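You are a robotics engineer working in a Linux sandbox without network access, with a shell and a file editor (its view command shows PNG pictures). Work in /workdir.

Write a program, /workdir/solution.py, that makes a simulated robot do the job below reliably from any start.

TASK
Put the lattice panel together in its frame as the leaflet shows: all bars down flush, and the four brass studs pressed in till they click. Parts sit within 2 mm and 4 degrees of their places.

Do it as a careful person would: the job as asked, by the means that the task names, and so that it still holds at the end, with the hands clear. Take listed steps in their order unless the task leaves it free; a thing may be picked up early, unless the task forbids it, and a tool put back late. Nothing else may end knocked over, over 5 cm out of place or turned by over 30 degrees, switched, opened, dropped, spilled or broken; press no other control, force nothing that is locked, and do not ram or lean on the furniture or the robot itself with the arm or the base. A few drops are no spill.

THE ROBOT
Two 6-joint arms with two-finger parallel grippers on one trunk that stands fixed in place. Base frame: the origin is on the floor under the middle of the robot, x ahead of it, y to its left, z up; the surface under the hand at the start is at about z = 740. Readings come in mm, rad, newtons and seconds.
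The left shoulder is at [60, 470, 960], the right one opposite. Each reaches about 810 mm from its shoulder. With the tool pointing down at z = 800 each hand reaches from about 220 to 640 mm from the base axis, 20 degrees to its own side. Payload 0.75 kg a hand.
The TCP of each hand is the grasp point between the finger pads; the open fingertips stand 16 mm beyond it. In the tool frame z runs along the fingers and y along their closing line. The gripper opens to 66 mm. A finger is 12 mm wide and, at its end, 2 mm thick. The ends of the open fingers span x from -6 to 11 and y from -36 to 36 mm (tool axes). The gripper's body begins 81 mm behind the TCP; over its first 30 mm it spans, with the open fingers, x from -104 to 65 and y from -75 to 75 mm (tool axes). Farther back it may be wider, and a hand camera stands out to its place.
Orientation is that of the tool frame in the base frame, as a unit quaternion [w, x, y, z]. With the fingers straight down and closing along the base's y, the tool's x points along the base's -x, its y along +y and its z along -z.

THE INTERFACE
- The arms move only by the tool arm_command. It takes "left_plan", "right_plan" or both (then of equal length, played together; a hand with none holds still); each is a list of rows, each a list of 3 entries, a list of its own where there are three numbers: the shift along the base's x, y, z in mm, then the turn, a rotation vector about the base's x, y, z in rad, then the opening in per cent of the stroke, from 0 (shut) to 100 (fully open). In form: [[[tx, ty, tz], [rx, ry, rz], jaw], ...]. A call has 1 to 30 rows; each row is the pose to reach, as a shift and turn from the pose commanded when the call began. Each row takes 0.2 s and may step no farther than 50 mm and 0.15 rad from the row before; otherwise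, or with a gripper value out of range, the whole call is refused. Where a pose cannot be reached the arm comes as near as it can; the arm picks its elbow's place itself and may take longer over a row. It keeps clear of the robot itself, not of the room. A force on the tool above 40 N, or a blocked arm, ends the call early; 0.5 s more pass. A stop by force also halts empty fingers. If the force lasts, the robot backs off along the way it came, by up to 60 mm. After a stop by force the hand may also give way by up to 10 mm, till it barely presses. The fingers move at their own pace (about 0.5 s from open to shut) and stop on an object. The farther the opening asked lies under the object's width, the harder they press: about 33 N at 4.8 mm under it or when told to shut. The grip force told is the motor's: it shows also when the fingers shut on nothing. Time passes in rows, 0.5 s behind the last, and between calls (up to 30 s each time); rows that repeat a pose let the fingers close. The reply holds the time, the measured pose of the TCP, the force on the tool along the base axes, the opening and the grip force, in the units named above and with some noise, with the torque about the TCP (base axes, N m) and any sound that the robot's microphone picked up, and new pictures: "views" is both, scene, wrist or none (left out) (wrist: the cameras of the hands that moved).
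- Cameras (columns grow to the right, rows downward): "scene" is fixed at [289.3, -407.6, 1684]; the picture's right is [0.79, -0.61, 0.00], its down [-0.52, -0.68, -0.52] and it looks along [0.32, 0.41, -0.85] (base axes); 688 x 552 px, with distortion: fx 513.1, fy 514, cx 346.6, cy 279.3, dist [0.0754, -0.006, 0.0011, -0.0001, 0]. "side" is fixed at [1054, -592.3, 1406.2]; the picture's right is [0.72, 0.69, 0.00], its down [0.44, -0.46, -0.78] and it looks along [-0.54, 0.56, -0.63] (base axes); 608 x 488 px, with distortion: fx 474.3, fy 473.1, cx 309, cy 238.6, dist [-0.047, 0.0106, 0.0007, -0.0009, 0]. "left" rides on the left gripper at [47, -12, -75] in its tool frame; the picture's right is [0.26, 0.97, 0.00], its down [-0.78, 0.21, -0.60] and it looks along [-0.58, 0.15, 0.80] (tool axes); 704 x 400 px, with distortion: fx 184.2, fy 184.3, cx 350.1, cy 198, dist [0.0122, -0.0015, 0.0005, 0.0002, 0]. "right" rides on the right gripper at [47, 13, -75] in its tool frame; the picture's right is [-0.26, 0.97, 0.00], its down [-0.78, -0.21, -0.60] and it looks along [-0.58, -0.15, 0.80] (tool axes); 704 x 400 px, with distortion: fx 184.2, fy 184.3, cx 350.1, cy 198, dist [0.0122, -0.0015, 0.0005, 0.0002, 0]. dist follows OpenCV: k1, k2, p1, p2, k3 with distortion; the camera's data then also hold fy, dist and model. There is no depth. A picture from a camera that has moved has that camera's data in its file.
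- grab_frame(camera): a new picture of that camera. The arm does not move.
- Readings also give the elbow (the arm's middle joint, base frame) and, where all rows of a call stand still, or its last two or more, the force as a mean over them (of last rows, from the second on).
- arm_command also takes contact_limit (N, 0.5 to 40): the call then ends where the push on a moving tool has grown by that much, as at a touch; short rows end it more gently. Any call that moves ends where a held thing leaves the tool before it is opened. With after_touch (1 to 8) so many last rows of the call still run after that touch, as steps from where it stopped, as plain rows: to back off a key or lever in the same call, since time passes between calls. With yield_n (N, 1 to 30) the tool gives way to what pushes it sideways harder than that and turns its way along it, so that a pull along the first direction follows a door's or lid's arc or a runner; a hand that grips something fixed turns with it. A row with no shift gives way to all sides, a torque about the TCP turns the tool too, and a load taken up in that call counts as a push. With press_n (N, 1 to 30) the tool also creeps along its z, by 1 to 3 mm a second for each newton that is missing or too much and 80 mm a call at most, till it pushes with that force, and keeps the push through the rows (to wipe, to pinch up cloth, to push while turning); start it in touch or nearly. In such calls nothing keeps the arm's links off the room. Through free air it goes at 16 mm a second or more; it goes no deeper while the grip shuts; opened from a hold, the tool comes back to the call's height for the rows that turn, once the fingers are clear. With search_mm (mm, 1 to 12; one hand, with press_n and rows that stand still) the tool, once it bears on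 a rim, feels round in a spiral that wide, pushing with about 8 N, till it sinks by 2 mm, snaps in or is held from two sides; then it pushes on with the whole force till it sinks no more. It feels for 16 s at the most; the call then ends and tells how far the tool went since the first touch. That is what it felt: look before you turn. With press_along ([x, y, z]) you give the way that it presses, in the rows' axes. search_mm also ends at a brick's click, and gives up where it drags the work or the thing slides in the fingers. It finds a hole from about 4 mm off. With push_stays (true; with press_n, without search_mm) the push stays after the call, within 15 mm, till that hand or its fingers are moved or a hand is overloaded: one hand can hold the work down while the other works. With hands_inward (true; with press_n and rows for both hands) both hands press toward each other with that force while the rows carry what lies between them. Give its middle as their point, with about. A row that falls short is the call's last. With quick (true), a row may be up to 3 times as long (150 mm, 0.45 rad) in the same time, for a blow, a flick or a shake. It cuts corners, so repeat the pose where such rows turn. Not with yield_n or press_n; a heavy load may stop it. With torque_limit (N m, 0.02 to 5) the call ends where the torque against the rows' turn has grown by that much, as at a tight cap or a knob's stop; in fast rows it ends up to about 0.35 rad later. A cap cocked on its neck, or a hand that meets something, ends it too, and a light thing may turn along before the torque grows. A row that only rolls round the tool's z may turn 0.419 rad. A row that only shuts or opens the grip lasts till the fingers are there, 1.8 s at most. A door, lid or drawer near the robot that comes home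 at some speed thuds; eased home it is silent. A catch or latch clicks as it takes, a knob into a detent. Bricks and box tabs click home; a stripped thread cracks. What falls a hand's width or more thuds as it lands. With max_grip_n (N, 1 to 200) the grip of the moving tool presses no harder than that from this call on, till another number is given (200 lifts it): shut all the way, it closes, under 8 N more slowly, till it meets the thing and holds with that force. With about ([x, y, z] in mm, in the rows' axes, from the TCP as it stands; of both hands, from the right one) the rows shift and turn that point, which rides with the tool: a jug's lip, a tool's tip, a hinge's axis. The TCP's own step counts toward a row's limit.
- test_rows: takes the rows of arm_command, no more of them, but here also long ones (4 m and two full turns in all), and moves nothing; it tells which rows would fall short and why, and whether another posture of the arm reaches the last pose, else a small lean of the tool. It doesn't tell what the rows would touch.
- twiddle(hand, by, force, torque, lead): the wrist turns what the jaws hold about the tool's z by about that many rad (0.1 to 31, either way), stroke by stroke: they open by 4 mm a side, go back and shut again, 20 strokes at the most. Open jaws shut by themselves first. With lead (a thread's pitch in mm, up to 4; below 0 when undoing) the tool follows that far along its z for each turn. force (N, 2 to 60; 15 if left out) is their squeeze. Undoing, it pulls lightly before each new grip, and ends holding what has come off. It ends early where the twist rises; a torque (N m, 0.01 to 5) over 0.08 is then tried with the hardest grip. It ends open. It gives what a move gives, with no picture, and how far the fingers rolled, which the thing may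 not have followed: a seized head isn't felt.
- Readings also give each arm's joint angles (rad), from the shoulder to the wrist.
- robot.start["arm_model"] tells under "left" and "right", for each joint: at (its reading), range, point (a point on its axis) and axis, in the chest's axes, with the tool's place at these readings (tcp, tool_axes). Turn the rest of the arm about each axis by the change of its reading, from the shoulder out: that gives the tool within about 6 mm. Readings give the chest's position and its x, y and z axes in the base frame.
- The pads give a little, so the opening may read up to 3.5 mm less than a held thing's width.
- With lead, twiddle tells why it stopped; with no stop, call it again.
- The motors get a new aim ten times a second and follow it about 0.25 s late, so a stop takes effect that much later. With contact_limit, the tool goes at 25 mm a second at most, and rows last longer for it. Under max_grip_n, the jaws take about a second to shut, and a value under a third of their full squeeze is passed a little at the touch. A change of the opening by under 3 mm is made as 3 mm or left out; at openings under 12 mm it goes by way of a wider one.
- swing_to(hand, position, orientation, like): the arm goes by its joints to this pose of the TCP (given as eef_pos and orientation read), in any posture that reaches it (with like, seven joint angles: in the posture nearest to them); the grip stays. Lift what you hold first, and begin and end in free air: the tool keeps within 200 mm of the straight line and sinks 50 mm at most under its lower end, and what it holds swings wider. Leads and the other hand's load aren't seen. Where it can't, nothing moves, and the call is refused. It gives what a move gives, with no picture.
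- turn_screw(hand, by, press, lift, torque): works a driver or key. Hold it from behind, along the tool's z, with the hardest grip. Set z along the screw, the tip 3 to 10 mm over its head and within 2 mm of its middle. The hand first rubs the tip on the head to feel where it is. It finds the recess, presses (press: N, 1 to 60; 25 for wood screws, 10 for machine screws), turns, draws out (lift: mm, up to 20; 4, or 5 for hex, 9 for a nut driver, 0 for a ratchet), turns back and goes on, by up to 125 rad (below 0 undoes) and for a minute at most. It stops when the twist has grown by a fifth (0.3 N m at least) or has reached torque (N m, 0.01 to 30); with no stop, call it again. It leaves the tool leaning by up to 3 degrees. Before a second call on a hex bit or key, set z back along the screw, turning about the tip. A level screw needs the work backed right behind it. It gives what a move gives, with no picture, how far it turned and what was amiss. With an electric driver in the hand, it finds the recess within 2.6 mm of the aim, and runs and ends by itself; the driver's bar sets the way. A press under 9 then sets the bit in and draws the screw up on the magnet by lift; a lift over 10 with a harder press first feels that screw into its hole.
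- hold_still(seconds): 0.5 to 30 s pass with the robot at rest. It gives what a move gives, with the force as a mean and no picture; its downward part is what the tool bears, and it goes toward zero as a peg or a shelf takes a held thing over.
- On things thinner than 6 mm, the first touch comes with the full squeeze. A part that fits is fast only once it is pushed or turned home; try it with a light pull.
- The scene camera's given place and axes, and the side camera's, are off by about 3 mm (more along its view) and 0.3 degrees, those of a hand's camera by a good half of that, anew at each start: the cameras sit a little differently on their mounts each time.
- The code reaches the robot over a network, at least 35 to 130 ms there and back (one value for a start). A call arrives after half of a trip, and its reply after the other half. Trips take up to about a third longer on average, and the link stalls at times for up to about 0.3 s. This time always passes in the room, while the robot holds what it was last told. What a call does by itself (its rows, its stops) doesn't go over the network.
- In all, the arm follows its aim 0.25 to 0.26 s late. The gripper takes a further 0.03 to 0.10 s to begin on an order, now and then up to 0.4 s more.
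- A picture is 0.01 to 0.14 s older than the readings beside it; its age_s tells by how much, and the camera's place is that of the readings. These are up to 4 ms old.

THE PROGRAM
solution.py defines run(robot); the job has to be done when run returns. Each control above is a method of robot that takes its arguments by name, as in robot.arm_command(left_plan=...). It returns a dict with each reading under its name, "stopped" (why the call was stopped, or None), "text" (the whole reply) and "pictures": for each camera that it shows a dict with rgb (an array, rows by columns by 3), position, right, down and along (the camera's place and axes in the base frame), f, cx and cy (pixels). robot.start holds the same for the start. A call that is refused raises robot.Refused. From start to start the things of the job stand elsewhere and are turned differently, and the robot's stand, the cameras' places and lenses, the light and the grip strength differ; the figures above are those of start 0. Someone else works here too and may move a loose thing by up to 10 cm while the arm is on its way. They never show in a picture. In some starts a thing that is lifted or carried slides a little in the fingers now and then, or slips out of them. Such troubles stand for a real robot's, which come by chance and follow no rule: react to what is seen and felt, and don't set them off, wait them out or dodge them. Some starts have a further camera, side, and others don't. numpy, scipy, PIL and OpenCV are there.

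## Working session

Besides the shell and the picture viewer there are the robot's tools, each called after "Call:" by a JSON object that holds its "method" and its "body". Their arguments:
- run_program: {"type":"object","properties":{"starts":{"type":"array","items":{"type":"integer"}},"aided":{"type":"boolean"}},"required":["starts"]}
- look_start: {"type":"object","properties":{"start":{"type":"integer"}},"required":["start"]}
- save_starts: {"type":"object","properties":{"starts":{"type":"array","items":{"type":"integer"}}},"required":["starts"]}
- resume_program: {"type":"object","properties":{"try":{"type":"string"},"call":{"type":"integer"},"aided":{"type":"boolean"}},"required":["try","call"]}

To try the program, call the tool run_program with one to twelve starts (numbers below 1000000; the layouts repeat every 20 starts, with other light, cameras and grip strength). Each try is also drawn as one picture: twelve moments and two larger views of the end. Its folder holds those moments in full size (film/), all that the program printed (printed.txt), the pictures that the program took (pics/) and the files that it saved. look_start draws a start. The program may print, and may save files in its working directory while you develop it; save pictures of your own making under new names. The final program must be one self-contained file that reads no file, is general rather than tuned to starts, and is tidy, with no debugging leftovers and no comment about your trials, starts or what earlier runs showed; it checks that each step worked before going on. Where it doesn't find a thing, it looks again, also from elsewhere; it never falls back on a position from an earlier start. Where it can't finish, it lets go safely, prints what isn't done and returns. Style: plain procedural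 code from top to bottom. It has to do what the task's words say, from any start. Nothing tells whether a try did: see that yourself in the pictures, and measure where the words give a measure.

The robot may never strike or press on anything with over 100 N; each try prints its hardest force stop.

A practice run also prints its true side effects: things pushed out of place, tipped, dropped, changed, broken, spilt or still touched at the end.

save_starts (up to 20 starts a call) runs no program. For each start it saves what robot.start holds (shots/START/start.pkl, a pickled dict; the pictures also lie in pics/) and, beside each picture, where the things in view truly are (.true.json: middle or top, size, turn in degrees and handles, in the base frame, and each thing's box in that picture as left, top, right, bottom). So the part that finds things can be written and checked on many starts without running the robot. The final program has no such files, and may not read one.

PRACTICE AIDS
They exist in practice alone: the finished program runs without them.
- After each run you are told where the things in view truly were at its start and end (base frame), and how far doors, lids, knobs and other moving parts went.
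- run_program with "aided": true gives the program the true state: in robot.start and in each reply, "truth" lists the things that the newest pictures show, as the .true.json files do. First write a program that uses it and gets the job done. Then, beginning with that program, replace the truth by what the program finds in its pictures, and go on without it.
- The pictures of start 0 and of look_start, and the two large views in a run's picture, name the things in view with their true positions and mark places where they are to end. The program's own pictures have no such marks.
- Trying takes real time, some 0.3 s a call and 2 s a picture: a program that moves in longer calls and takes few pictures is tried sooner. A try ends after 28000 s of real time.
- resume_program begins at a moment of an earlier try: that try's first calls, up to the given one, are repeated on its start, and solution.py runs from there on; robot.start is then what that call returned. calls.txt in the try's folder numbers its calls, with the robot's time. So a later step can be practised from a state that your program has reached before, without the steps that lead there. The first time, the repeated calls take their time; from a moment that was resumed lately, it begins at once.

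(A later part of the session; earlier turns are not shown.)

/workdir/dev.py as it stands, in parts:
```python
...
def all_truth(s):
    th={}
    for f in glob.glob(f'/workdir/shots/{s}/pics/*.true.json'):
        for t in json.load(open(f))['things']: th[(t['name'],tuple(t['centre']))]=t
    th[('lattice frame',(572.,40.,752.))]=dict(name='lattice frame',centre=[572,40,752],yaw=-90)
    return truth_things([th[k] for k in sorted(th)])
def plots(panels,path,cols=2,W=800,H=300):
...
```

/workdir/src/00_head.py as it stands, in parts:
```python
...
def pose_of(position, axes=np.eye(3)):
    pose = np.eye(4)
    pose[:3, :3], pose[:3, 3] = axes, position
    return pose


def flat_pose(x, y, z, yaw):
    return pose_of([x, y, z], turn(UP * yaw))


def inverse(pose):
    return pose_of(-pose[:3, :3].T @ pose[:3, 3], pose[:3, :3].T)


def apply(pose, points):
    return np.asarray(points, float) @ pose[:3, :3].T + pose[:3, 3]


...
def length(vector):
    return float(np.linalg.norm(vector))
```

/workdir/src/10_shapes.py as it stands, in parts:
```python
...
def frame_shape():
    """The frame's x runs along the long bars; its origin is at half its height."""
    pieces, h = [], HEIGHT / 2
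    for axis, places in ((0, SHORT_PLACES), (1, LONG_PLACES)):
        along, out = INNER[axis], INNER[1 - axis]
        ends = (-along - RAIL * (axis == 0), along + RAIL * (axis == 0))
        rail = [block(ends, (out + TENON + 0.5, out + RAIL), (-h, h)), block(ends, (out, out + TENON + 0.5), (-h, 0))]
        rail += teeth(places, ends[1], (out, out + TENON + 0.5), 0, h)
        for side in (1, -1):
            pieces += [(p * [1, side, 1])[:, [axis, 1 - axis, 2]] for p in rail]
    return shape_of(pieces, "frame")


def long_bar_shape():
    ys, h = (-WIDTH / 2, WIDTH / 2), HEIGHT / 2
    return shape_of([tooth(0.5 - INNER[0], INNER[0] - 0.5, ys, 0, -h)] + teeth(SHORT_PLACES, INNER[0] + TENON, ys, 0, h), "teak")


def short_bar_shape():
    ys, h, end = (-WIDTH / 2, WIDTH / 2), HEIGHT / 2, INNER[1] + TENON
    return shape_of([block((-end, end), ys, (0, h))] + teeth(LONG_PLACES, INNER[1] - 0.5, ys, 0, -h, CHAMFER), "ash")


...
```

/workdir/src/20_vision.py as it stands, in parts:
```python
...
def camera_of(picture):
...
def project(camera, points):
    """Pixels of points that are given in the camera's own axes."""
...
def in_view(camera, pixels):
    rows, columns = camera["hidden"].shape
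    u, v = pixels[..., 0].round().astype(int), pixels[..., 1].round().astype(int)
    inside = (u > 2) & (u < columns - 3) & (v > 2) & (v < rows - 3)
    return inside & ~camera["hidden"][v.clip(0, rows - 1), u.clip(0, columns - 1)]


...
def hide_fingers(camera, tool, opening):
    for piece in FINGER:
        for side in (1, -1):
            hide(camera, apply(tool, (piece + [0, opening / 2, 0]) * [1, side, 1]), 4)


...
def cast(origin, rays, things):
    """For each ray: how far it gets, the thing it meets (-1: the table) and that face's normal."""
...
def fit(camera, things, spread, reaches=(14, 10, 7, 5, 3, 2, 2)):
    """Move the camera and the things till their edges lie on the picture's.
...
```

View /workdir/pics/a.png

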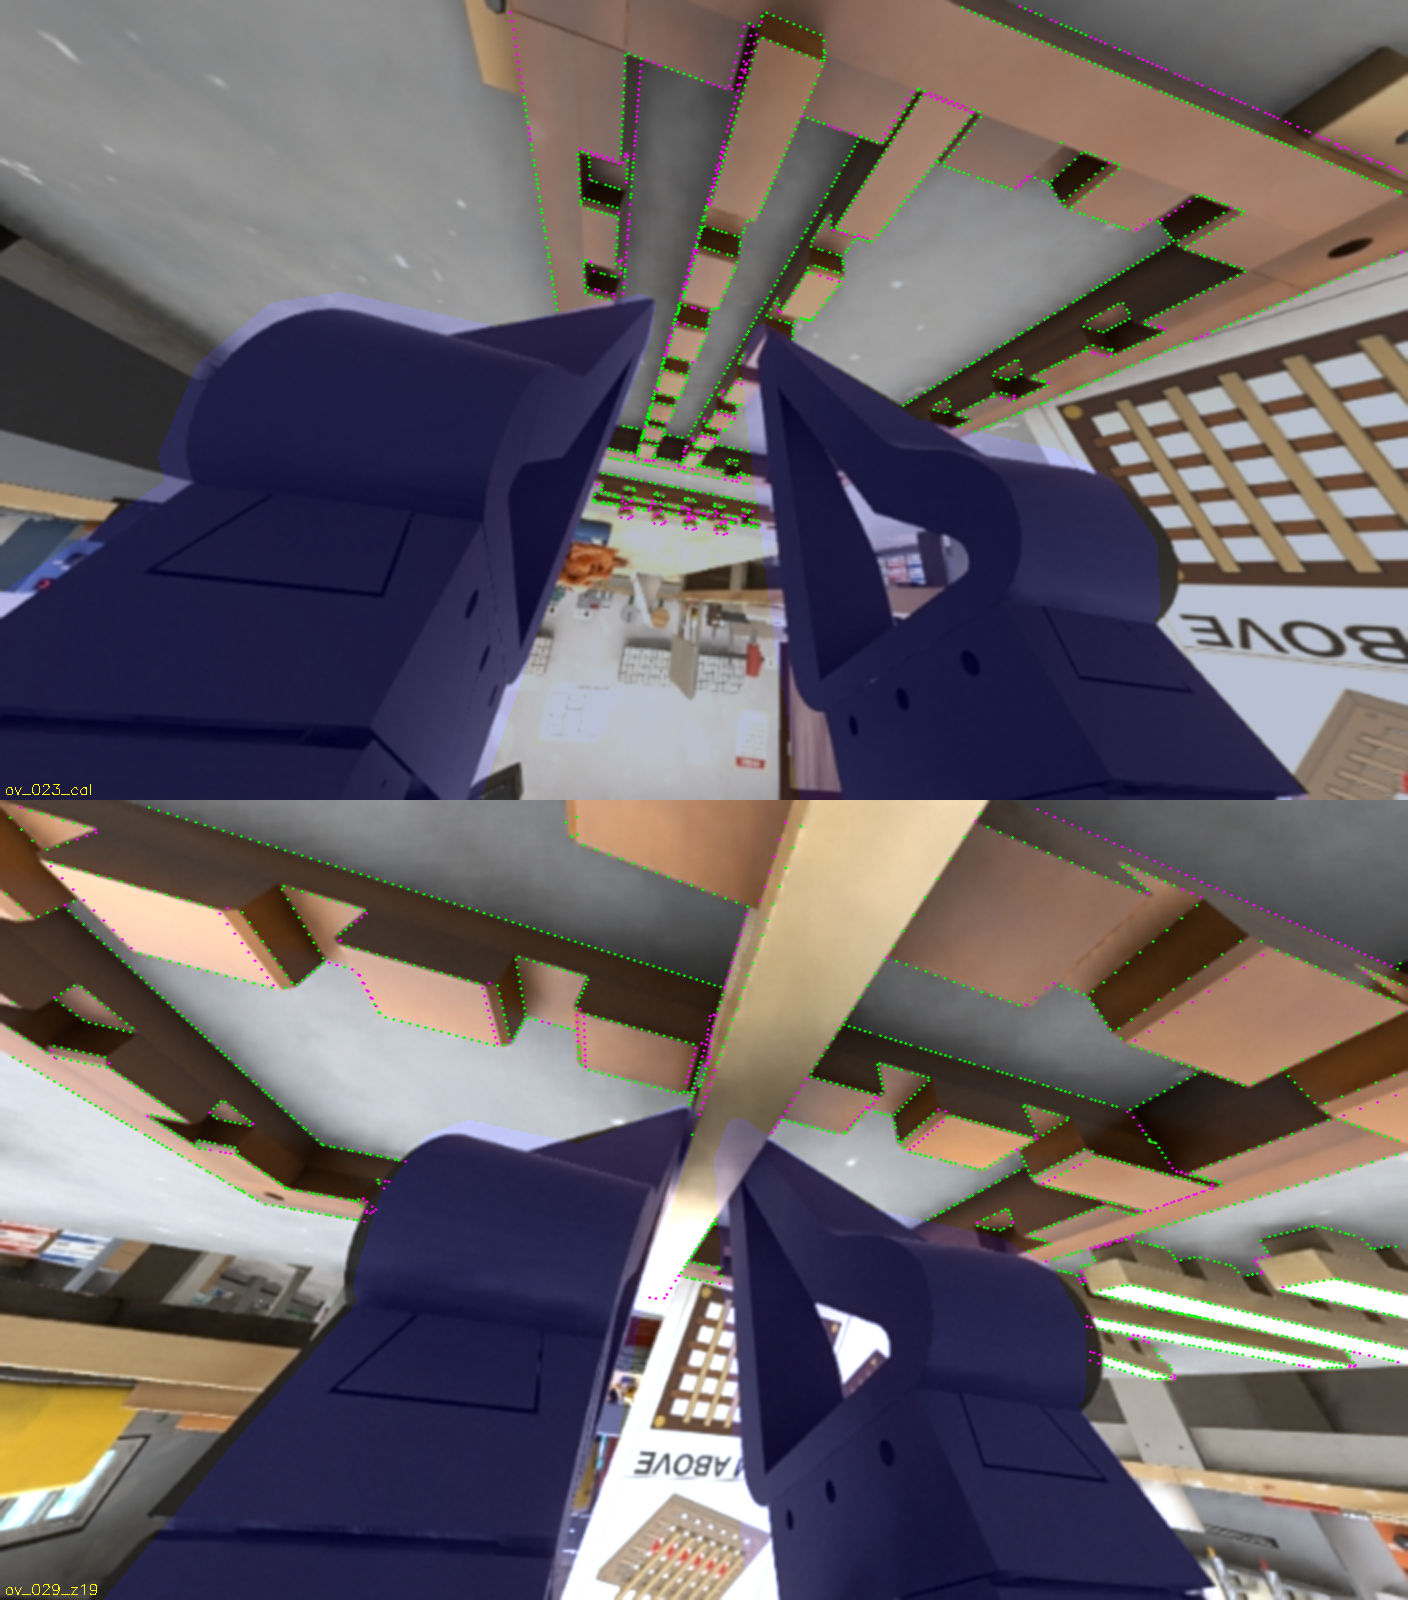

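View /workdir/pics/b.png

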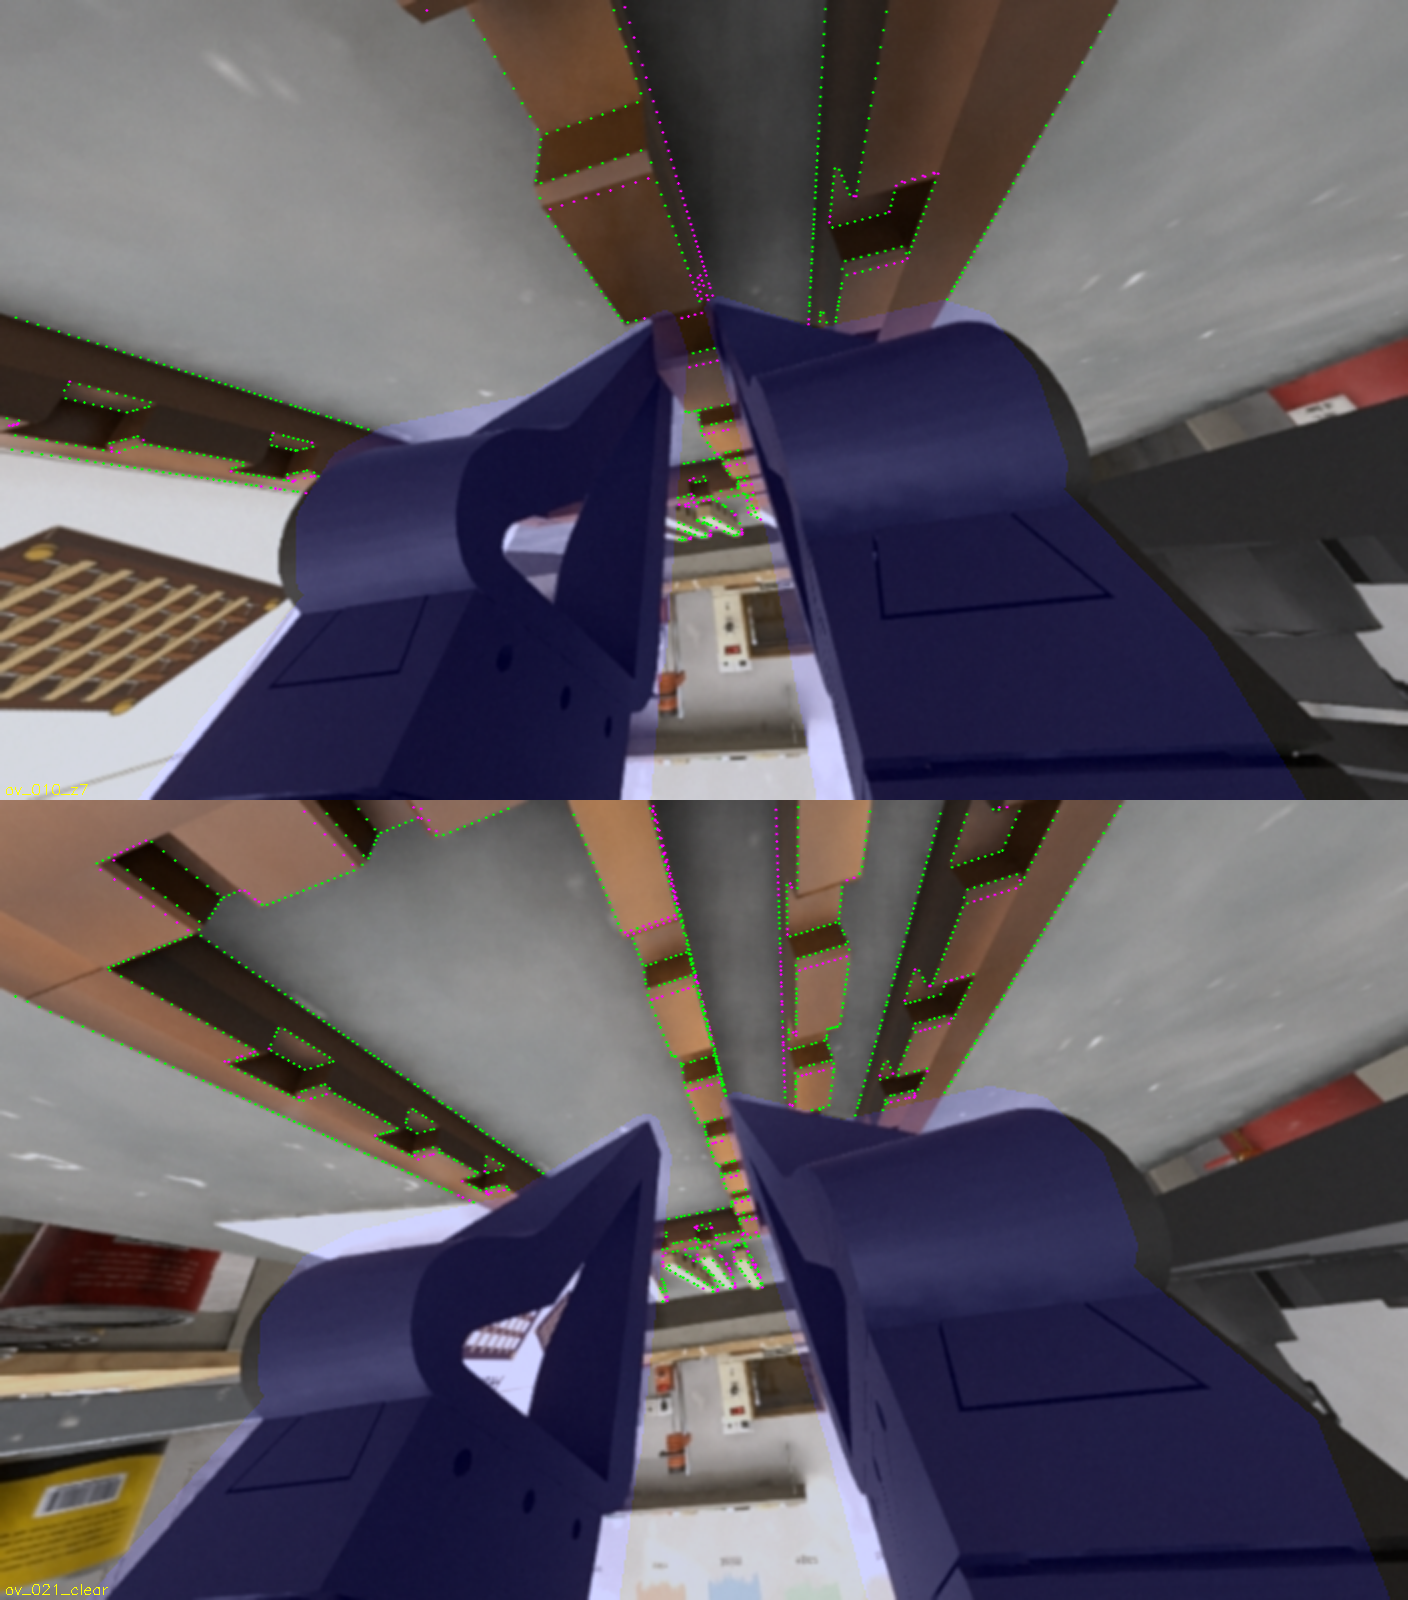

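```bash
cd /workdir; cat > an11.py <<'E'
exec(open('dev.py').read())
# refit every stored wrist picture of the survey runs and collect residuals by edge class
def mount_of(start,h):
    w,x,y,z=start[h+'_orientation']
    T=pose_of(start[h+'_eef_pos'],Rotation.from_quat([x,y,z,w]).as_matrix())
    return inverse(T)@camera_of(start['pictures'][h])['pose']
from collections import defaultdict
acc=defaultdict(list);keep=[]
for run in ('007_start15','007_start3'):
    D=pickle.load(open(f'runs/{run}/log.pkl','rb'));E=pickle.load(open(f'runs/{run}/errs.pkl','rb'));s=int(run.split('start')[1])
    for e,r in zip([e for e in D['log'] if e['tag']=='look'],E):
        h=e['h'];M=mount_of(D['start'],h);cam=camera_of(e['r']['pictures'][h]);hide_fingers(cam,cam['pose']@inverse(M),14)
        cam['pose']=r['true']@M;things=all_truth(s)
        if s==3: things=[u for u in things if not(u['kind']=='long' and u['pose'][1,3]>-200)]+[dict(kind='long',pose=flat_pose(562,-168,752,np.radians(-4)))]
        for t in things: t['spread']=np.diag([.7,.7,0,0,0,.008])[:,[0,1,5]] if t['kind']!='frame' else np.zeros((6,0))
        fit(cam,things,np.diag([.5]*3+[.003]*3),(4,3,2,2));keep.append((cam,things))
pickle.dump([(dict(c,image=c['image'].astype(np.float16)),t) for c,t in keep],open('fitted.pkl','wb'))
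E
python an11.py; cat > an12.py <<'E'
exec(open('dev.py').read())
K=pickle.load(open('fitted.pkl','rb'))
def rect(cam,origin,u,v,ur,vr,res=0.1):
    U,V=np.meshgrid(np.arange(*ur,res),np.arange(*vr,res)[::-1])
    P=origin+U[...,None]*u+V[...,None]*v
    px=project(cam,apply(inverse(cam['pose']),P.reshape(-1,3))).reshape(*U.shape,2)
    im=cv2.remap(cam['image'].astype(np.float32),px[...,0].astype(np.float32),px[...,1].astype(np.float32),cv2.INTER_CUBIC)
    im=(np.clip(im/1.6,0,1)**.6*255)[:,:,::-1].astype(np.uint8).copy()
    for x in range(int(np.ceil(ur[0]/5))*5,int(ur[1]),5):
        cv2.line(im,(int((x-ur[0])/res),0),(int((x-ur[0])/res),8),(0,255,255));cv2.putText(im,str(x),(int((x-ur[0])/res)-10,20),0,.35,(0,255,255))
    for y in range(int(np.ceil(vr[0]/4))*4,int(vr[1]),4):
        cv2.line(im,(0,int((vr[1]-y)/res)),(8,int((vr[1]-y)/res)),(0,255,255));cv2.putText(im,str(y),(10,int((vr[1]-y)/res)+4),0,.35,(0,255,255))
    return im
def best_views(kind,local,normal,n=4):
    out=[]
    for cam,things in K:
        for t in things:
            if t['kind']!=kind:continue
            for sx in (1,-1):
                for sy in (1,-1):
                    F=np.diag([sx,sy,1,1.]);T=t['pose']@F;p=apply(T,local);d=cam['pose'][:3,3]-p;c=T[:3,:3]@normal@d/length(d)
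                    q=apply(inverse(cam['pose']),p[None])
                    if c<.3 or q[0,2]<10 or not in_view(cam,project(cam,q))[0]:continue
                    far=cast(cam['pose'][:3,3],-d[None],things)[0][0]
                    if far<.97:continue
                    out.append((length(d)/c,cam,T))
    out.sort(key=lambda o:o[0]);return out[:n]
rows=[]
for kind,x0 in (('long',140),('short',98)):
    rows.append(np.hstack([rect(c,apply(T,[0,7,0]),T[:3,0],T[:3,2],(x0-22,x0+18),(-15,15)) for _,c,T in best_views(kind,np.array([x0-8,7,-6.]),np.array([0,1.,0]))]))
rows.append(np.hstack([rect(c,apply(T,[0,7,0]),T[:3,0],T[:3,2],(43,83),(-15,15)) for _,c,T in best_views('short',np.array([50,7,-6.]),np.array([0,1.,0]))]))
rows.append(np.hstack([rect(c,apply(T,[140,0,0]),T[:3,1],T[:3,2],(1,41),(-15,15)) for _,c,T in best_views('frame',np.array([140,21,-3.]),np.array([-1,0.,0]))]))
rows.append(np.hstack([rect(c,apply(T,[0,0,12]),T[:3,0],T[:3,1],(130,170),(6,36)) for _,c,T in best_views('frame',np.array([155,21,12.]),np.array([0,0.,1]))]))
cv2.imwrite('pics/a.png',np.vstack(rows))
E
python an12.py
```

```text
(no output)
```

View /workdir/pics/a.png

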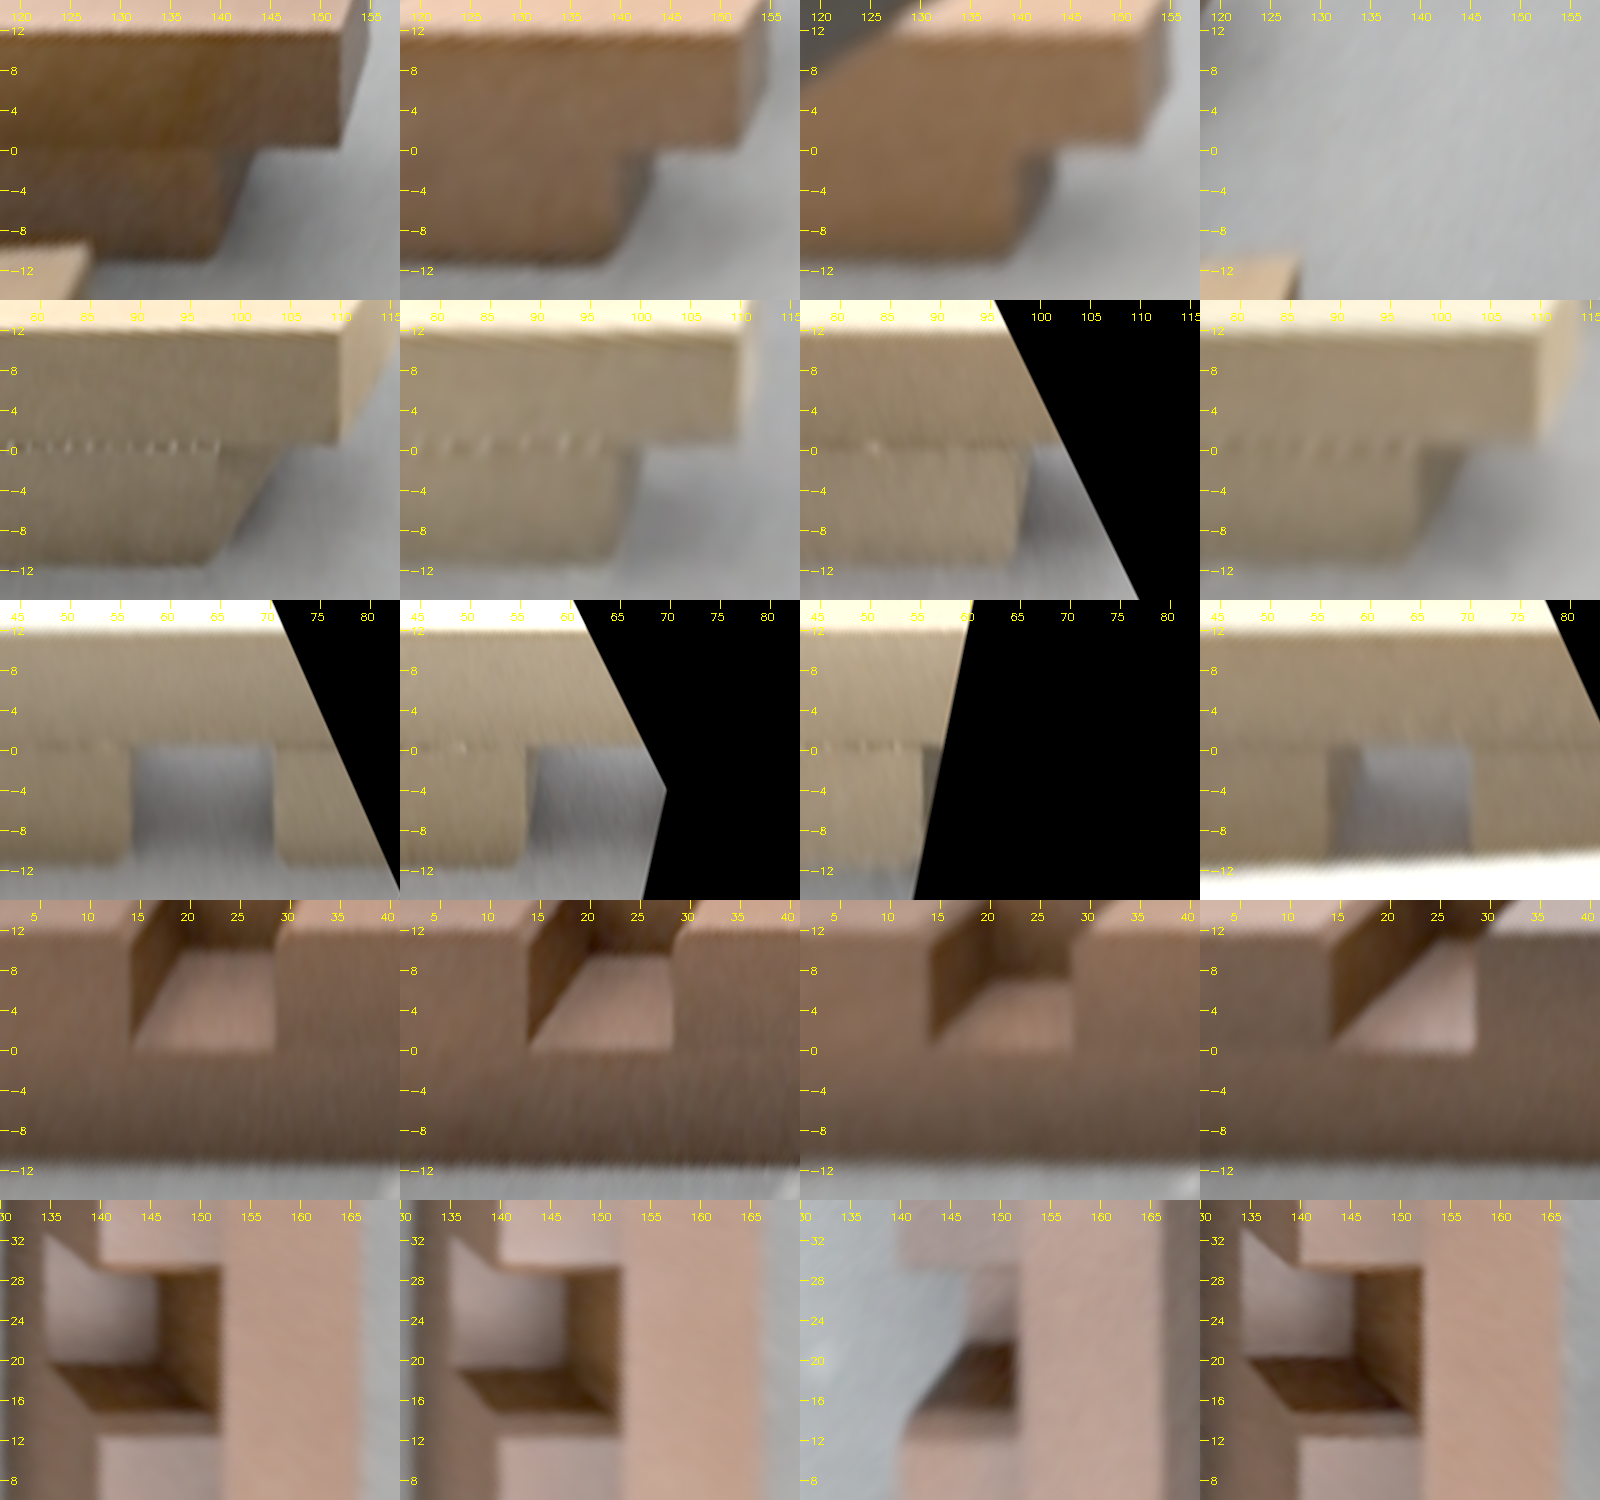

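```bash
cd /workdir; sed -i 's/^NOTCH, CHAMFER = .*/NOTCH, CHAMFER = 14.4, 1.5/; s/TENON + 0.5/TENON + 0.3/g; s/0.5 - INNER\[0\], INNER\[0\] - 0.5/0.3 - INNER[0], INNER[0] - 0.3/; s/INNER\[1\] - 0.5/INNER[1] - 0.3/' src/10_shapes.py
cat > an13.py <<'E'
exec(open('dev.py').read())
L=[]
for f in sys.argv[1:]: L+=pickle.load(open(f,'rb'))
P=[]
for j in range(6):
    X=[];Y=[]
    for e in L:
        if not e['ok']:continue
        p=np.vstack([e['before'],e['path']]);X.append((p[-1]-p[-2])[j]*1000);Y.append((e['after']-p[-1])[j]*1000)
    X=np.array(X);Y=np.array(Y);o=np.argsort(X);P.append((f'j{j}',[(np.arcsinh(X[o]/3),Y[o])]))
    print(j,[(lo,hi,int(((X>lo)&(X<hi)).sum()),round(float(np.median(Y[(X>lo)&(X<hi)])),1)) for lo,hi in ((-999,-40),(-40,-10),(-10,-3),(-3,3),(3,10),(10,40),(40,999)) if ((X>lo)&(X<hi)).any()])
plots(P,'pics/k.png')
E
python an13.py runs/013*/drv.pkl
```

```text
0 [(-999, -40, 1, 2.4), (-40, -10, 2, -0.3), (-10, -3, 3, 0.2), (-3, 3, 41, -0.1), (3, 10, 1, -0.4), (10, 40, 1, 1.5)]
1 [(-999, -40, 6, 2.2), (-40, -10, 2, 2.7), (-10, -3, 1, 3.2), (-3, 3, 11, 0.4), (3, 10, 4, 0.2), (10, 40, 9, -4.7), (40, 999, 16, -1.6)]
2 [(-999, -40, 4, 3.5), (-40, -10, 6, 3.5), (-10, -3, 9, 4.1), (-3, 3, 14, 1.0), (3, 10, 9, -1.9), (10, 40, 4, 3.2), (40, 999, 3, 4.4)]
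3 [(-999, -40, 8, 1.9), (-40, -10, 5, 1.9), (-10, -3, 8, -0.1), (-3, 3, 9, 0.2), (3, 10, 7, 4.1), (10, 40, 7, -3.8), (40, 999, 5, 0.3)]
4 [(-999, -40, 8, 1.6), (-40, -10, 12, 0.2), (-10, -3, 5, 1.1), (-3, 3, 8, -1.3), (3, 10, 4, -0.6), (10, 40, 2, 4.1), (40, 999, 10, -1.2)]
5 [(-999, -40, 10, -0.0), (-40, -10, 7, -0.2), (-10, -3, 3, -2.4), (-3, 3, 10, -0.4), (3, 10, 6, 0.5), (10, 40, 2, 4.6), (40, 999, 11, -3.9)]
```

```bash
cd /workdir; ls; ls runs; wc -l src/*.py dev.py devtail.py exp10.py; cat src/00_head.py src/10_shapes.py
```

```text
an1.py
an10.py
an11.py
an12.py
an13.py
an2.py
an3.py
an4.py
an5.py
an6.py
an7.py
an8.py
an9.py
crop.py
dev.py
devtail.py
exp1.py
exp10.py
exp2.py
exp3.py
exp4.py
exp5.py
exp6.py
exp7.py
exp8.py
exp9.py
fitted.pkl
kin.py
lib0.py
lib1.py
mont.py
pics
runs
shots
solution.py
src
stair.npy
start0
summ.py
t1.py
002_start1
003_start0
004_start0
005_start1
006_start2
007_start15
007_start3
008_start3
009_start3
010_start3
011_start3
012_start0
012_start1
012_start3
013_start1
   60 src/00_head.py
  100 src/10_shapes.py
  224 src/20_vision.py
  162 src/30_arms.py
   57 src/40_look.py
   44 dev.py
   66 devtail.py
   39 exp10.py
  752 total
"""Assemble the lattice panel: long bars, short bars, then the four studs.

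Lengths are in mm, angles in rad unless a name or comment says degrees. A pose is
a 4 x 4 matrix in the base frame.
"""
import cv2
import numpy as np
from scipy.spatial import ConvexHull
from scipy.spatial.transform import Rotation

HANDS = ("left", "right")
UP = np.array([0.0, 0.0, 1.0])


# ---------------------------------------------------------------- poses

def turn(vector):
    return Rotation.from_rotvec(vector).as_matrix()


def turn_vector(matrix):
    return Rotation.from_matrix(matrix).as_rotvec()


def pose_of(position, axes=np.eye(3)):
    pose = np.eye(4)
    pose[:3, :3], pose[:3, 3] = axes, position
    return pose


def flat_pose(x, y, z, yaw):
    return pose_of([x, y, z], turn(UP * yaw))


def inverse(pose):
    return pose_of(-pose[:3, :3].T @ pose[:3, 3], pose[:3, :3].T)


def apply(pose, points):
    return np.asarray(points, float) @ pose[:3, :3].T + pose[:3, 3]


def nudged(pose, step):
    """The pose shifted by step[:3] and turned about its own origin by step[3:]."""
    return pose_of(pose[:3, 3] + step[:3], turn(step[3:]) @ pose[:3, :3])


def difference(goal, pose):
    """The step that nudges pose onto goal."""
    return np.r_[goal[:3, 3] - pose[:3, 3], turn_vector(goal[:3, :3] @ pose[:3, :3].T)]


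def yaw_of(pose):
    return np.arctan2(pose[1, 0], pose[0, 0])


def length(vector):
    return float(np.linalg.norm(vector))


# ---------------------------------------------------------------- the parts

TABLE_Z = 740.0
PITCH = 42.0                    # from one bar of the lattice to the next
HEIGHT, WIDTH = 24.0, 14.0      # section of a bar
NOTCH, CHAMFER = 14.4, 1.5
RAIL, TENON = 26.0, 12.0
LONG_PLACES = PITCH * (np.arange(4) - 1.5)
SHORT_PLACES = PITCH * (np.arange(6) - 2.5)
INNER = np.array([140.0, 98.0])     # half the frame's opening
HEAD_RADIUS, HEAD_HEIGHT, PIN_RADIUS, PIN_LENGTH = 10.5, 10.0, 3.0, 18.0

# Brightness of an upturned face against the table's, and how far the colour leans to red.
LOOKS = {"table": (1.0, 0.0), "frame": (0.8, 0.3), "teak": (1.0, 0.38), "ash": (1.7, 0.2),
         "brass": (1.0, 0.65), "pine": (1.2, 0.3)}


def block(xs, ys, zs):
    return np.array([[x, y, z] for x in xs for y in ys for z in zs], float)


def tooth(x0, x1, ys, root, tip, chamfers=(CHAMFER, CHAMFER)):
    """A block between two notches; the edges of its tip that face them are chamfered."""
    back = np.sign(root - tip)
    outline = [(x0, root), (x1, root), (x0, tip + back * chamfers[0]), (x0 + chamfers[0], tip),
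               (x1, tip + back * chamfers[1]), (x1 - chamfers[1], tip)]
    return np.array([[x, y, z] for x, z in outline for y in ys], float)


def teeth(places, end, ys, root, tip, end_chamfer=0.0):
    starts, stops = np.r_[-end, places + NOTCH / 2], np.r_[places - NOTCH / 2, end]
    return [tooth(a, b, ys, root, tip, (end_chamfer if a == -end else CHAMFER, end_chamfer if b == end else CHAMFER))
            for a, b in zip(starts, stops)]


def lathe(outline, sides=20):
    angles = np.arange(sides) * 2 * np.pi / sides
    return np.array([[r * np.cos(a), r * np.sin(a), z] for r, z in outline for a in angles])


def shape_of(pieces, look, spacing=1.5):
    """A union of convex pieces: their planes for ray casting, and points along their edges."""
    planes, edges = [], []
    for corners in pieces:
        hull = ConvexHull(corners)
        planes.append(np.unique(hull.equations.round(6), axis=0))
        for i, neighbours in enumerate(hull.neighbors):
            for k, j in enumerate(neighbours):
                n, m = hull.equations[i, :3], hull.equations[j, :3]
                if i < j and n @ m < 0.9999:
                    a, b = corners[np.delete(hull.simplices[i], k)]
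                    count = max(1, int(length(b - a) / spacing))
                    edges += [np.r_[a + (b - a) * (s + 0.5) / count, (b - a) / length(b - a), n, m, length(b - a) / count]
                              for s in range(count)]
    most = max(len(p) for p in planes)
    edges = np.array(edges)
    return {"planes": np.array([np.resize(p, (most, 4)) for p in planes]), "look": look,
            "low": np.array([p.min(0) for p in pieces]), "high": np.array([p.max(0) for p in pieces]),
            "points": edges[:, :3], "tangents": edges[:, 3:6], "faces": edges[:, 6:12].reshape(-1, 2, 3),
            "spans": edges[:, 12], "lottery": np.arange(len(edges)) * 0.618034 % 1}


def frame_shape():
    """The frame's x runs along the long bars; its origin is at half its height."""
    pieces, h = [], HEIGHT / 2
    for axis, places in ((0, SHORT_PLACES), (1, LONG_PLACES)):
        along, out = INNER[axis], INNER[1 - axis]
        ends = (-along - RAIL * (axis == 0), along + RAIL * (axis == 0))
        rail = [block(ends, (out + TENON + 0.3, out + RAIL), (-h, h)), block(ends, (out, out + TENON + 0.3), (-h, 0))]
        rail += teeth(places, ends[1], (out, out + TENON + 0.3), 0, h)
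        for side in (1, -1):
            pieces += [(p * [1, side, 1])[:, [axis, 1 - axis, 2]] for p in rail]
    return shape_of(pieces, "frame")


def long_bar_shape():
    ys, h = (-WIDTH / 2, WIDTH / 2), HEIGHT / 2
    return shape_of([tooth(0.3 - INNER[0], INNER[0] - 0.3, ys, 0, -h)] + teeth(SHORT_PLACES, INNER[0] + TENON, ys, 0, h), "teak")


def short_bar_shape():
    ys, h, end = (-WIDTH / 2, WIDTH / 2), HEIGHT / 2, INNER[1] + TENON
    return shape_of([block((-end, end), ys, (0, h))] + teeth(LONG_PLACES, INNER[1] - 0.3, ys, 0, -h, CHAMFER), "ash")


def stud_shape():
    """The stud's origin is the middle of its head's underside."""
    head = lathe([(HEAD_RADIUS, 0), (HEAD_RADIUS, HEAD_HEIGHT - 3), (HEAD_RADIUS - 3, HEAD_HEIGHT)])
    pin = lathe([(PIN_RADIUS, 0), (PIN_RADIUS, 2 - PIN_LENGTH), (PIN_RADIUS - 1, -PIN_LENGTH)])
    return shape_of([head, pin], "brass", 0.8)


SHAPES = {"frame": frame_shape(), "long": long_bar_shape(), "short": short_bar_shape(), "stud": stud_shape()}

# One shut finger in the tool's axes: blade, knuckle and root.
FINGER = [np.vstack([block((-4, 7), (0, 2), (17,)), block((-23, 22), (6, 26), (-52,))]),
          lathe([(12, 6), (12, 26)], 12)[:, [0, 2, 1]] + [15, 0, -47],
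          block((-22, 20), (6, 25), (-50, -68, -81))]
```

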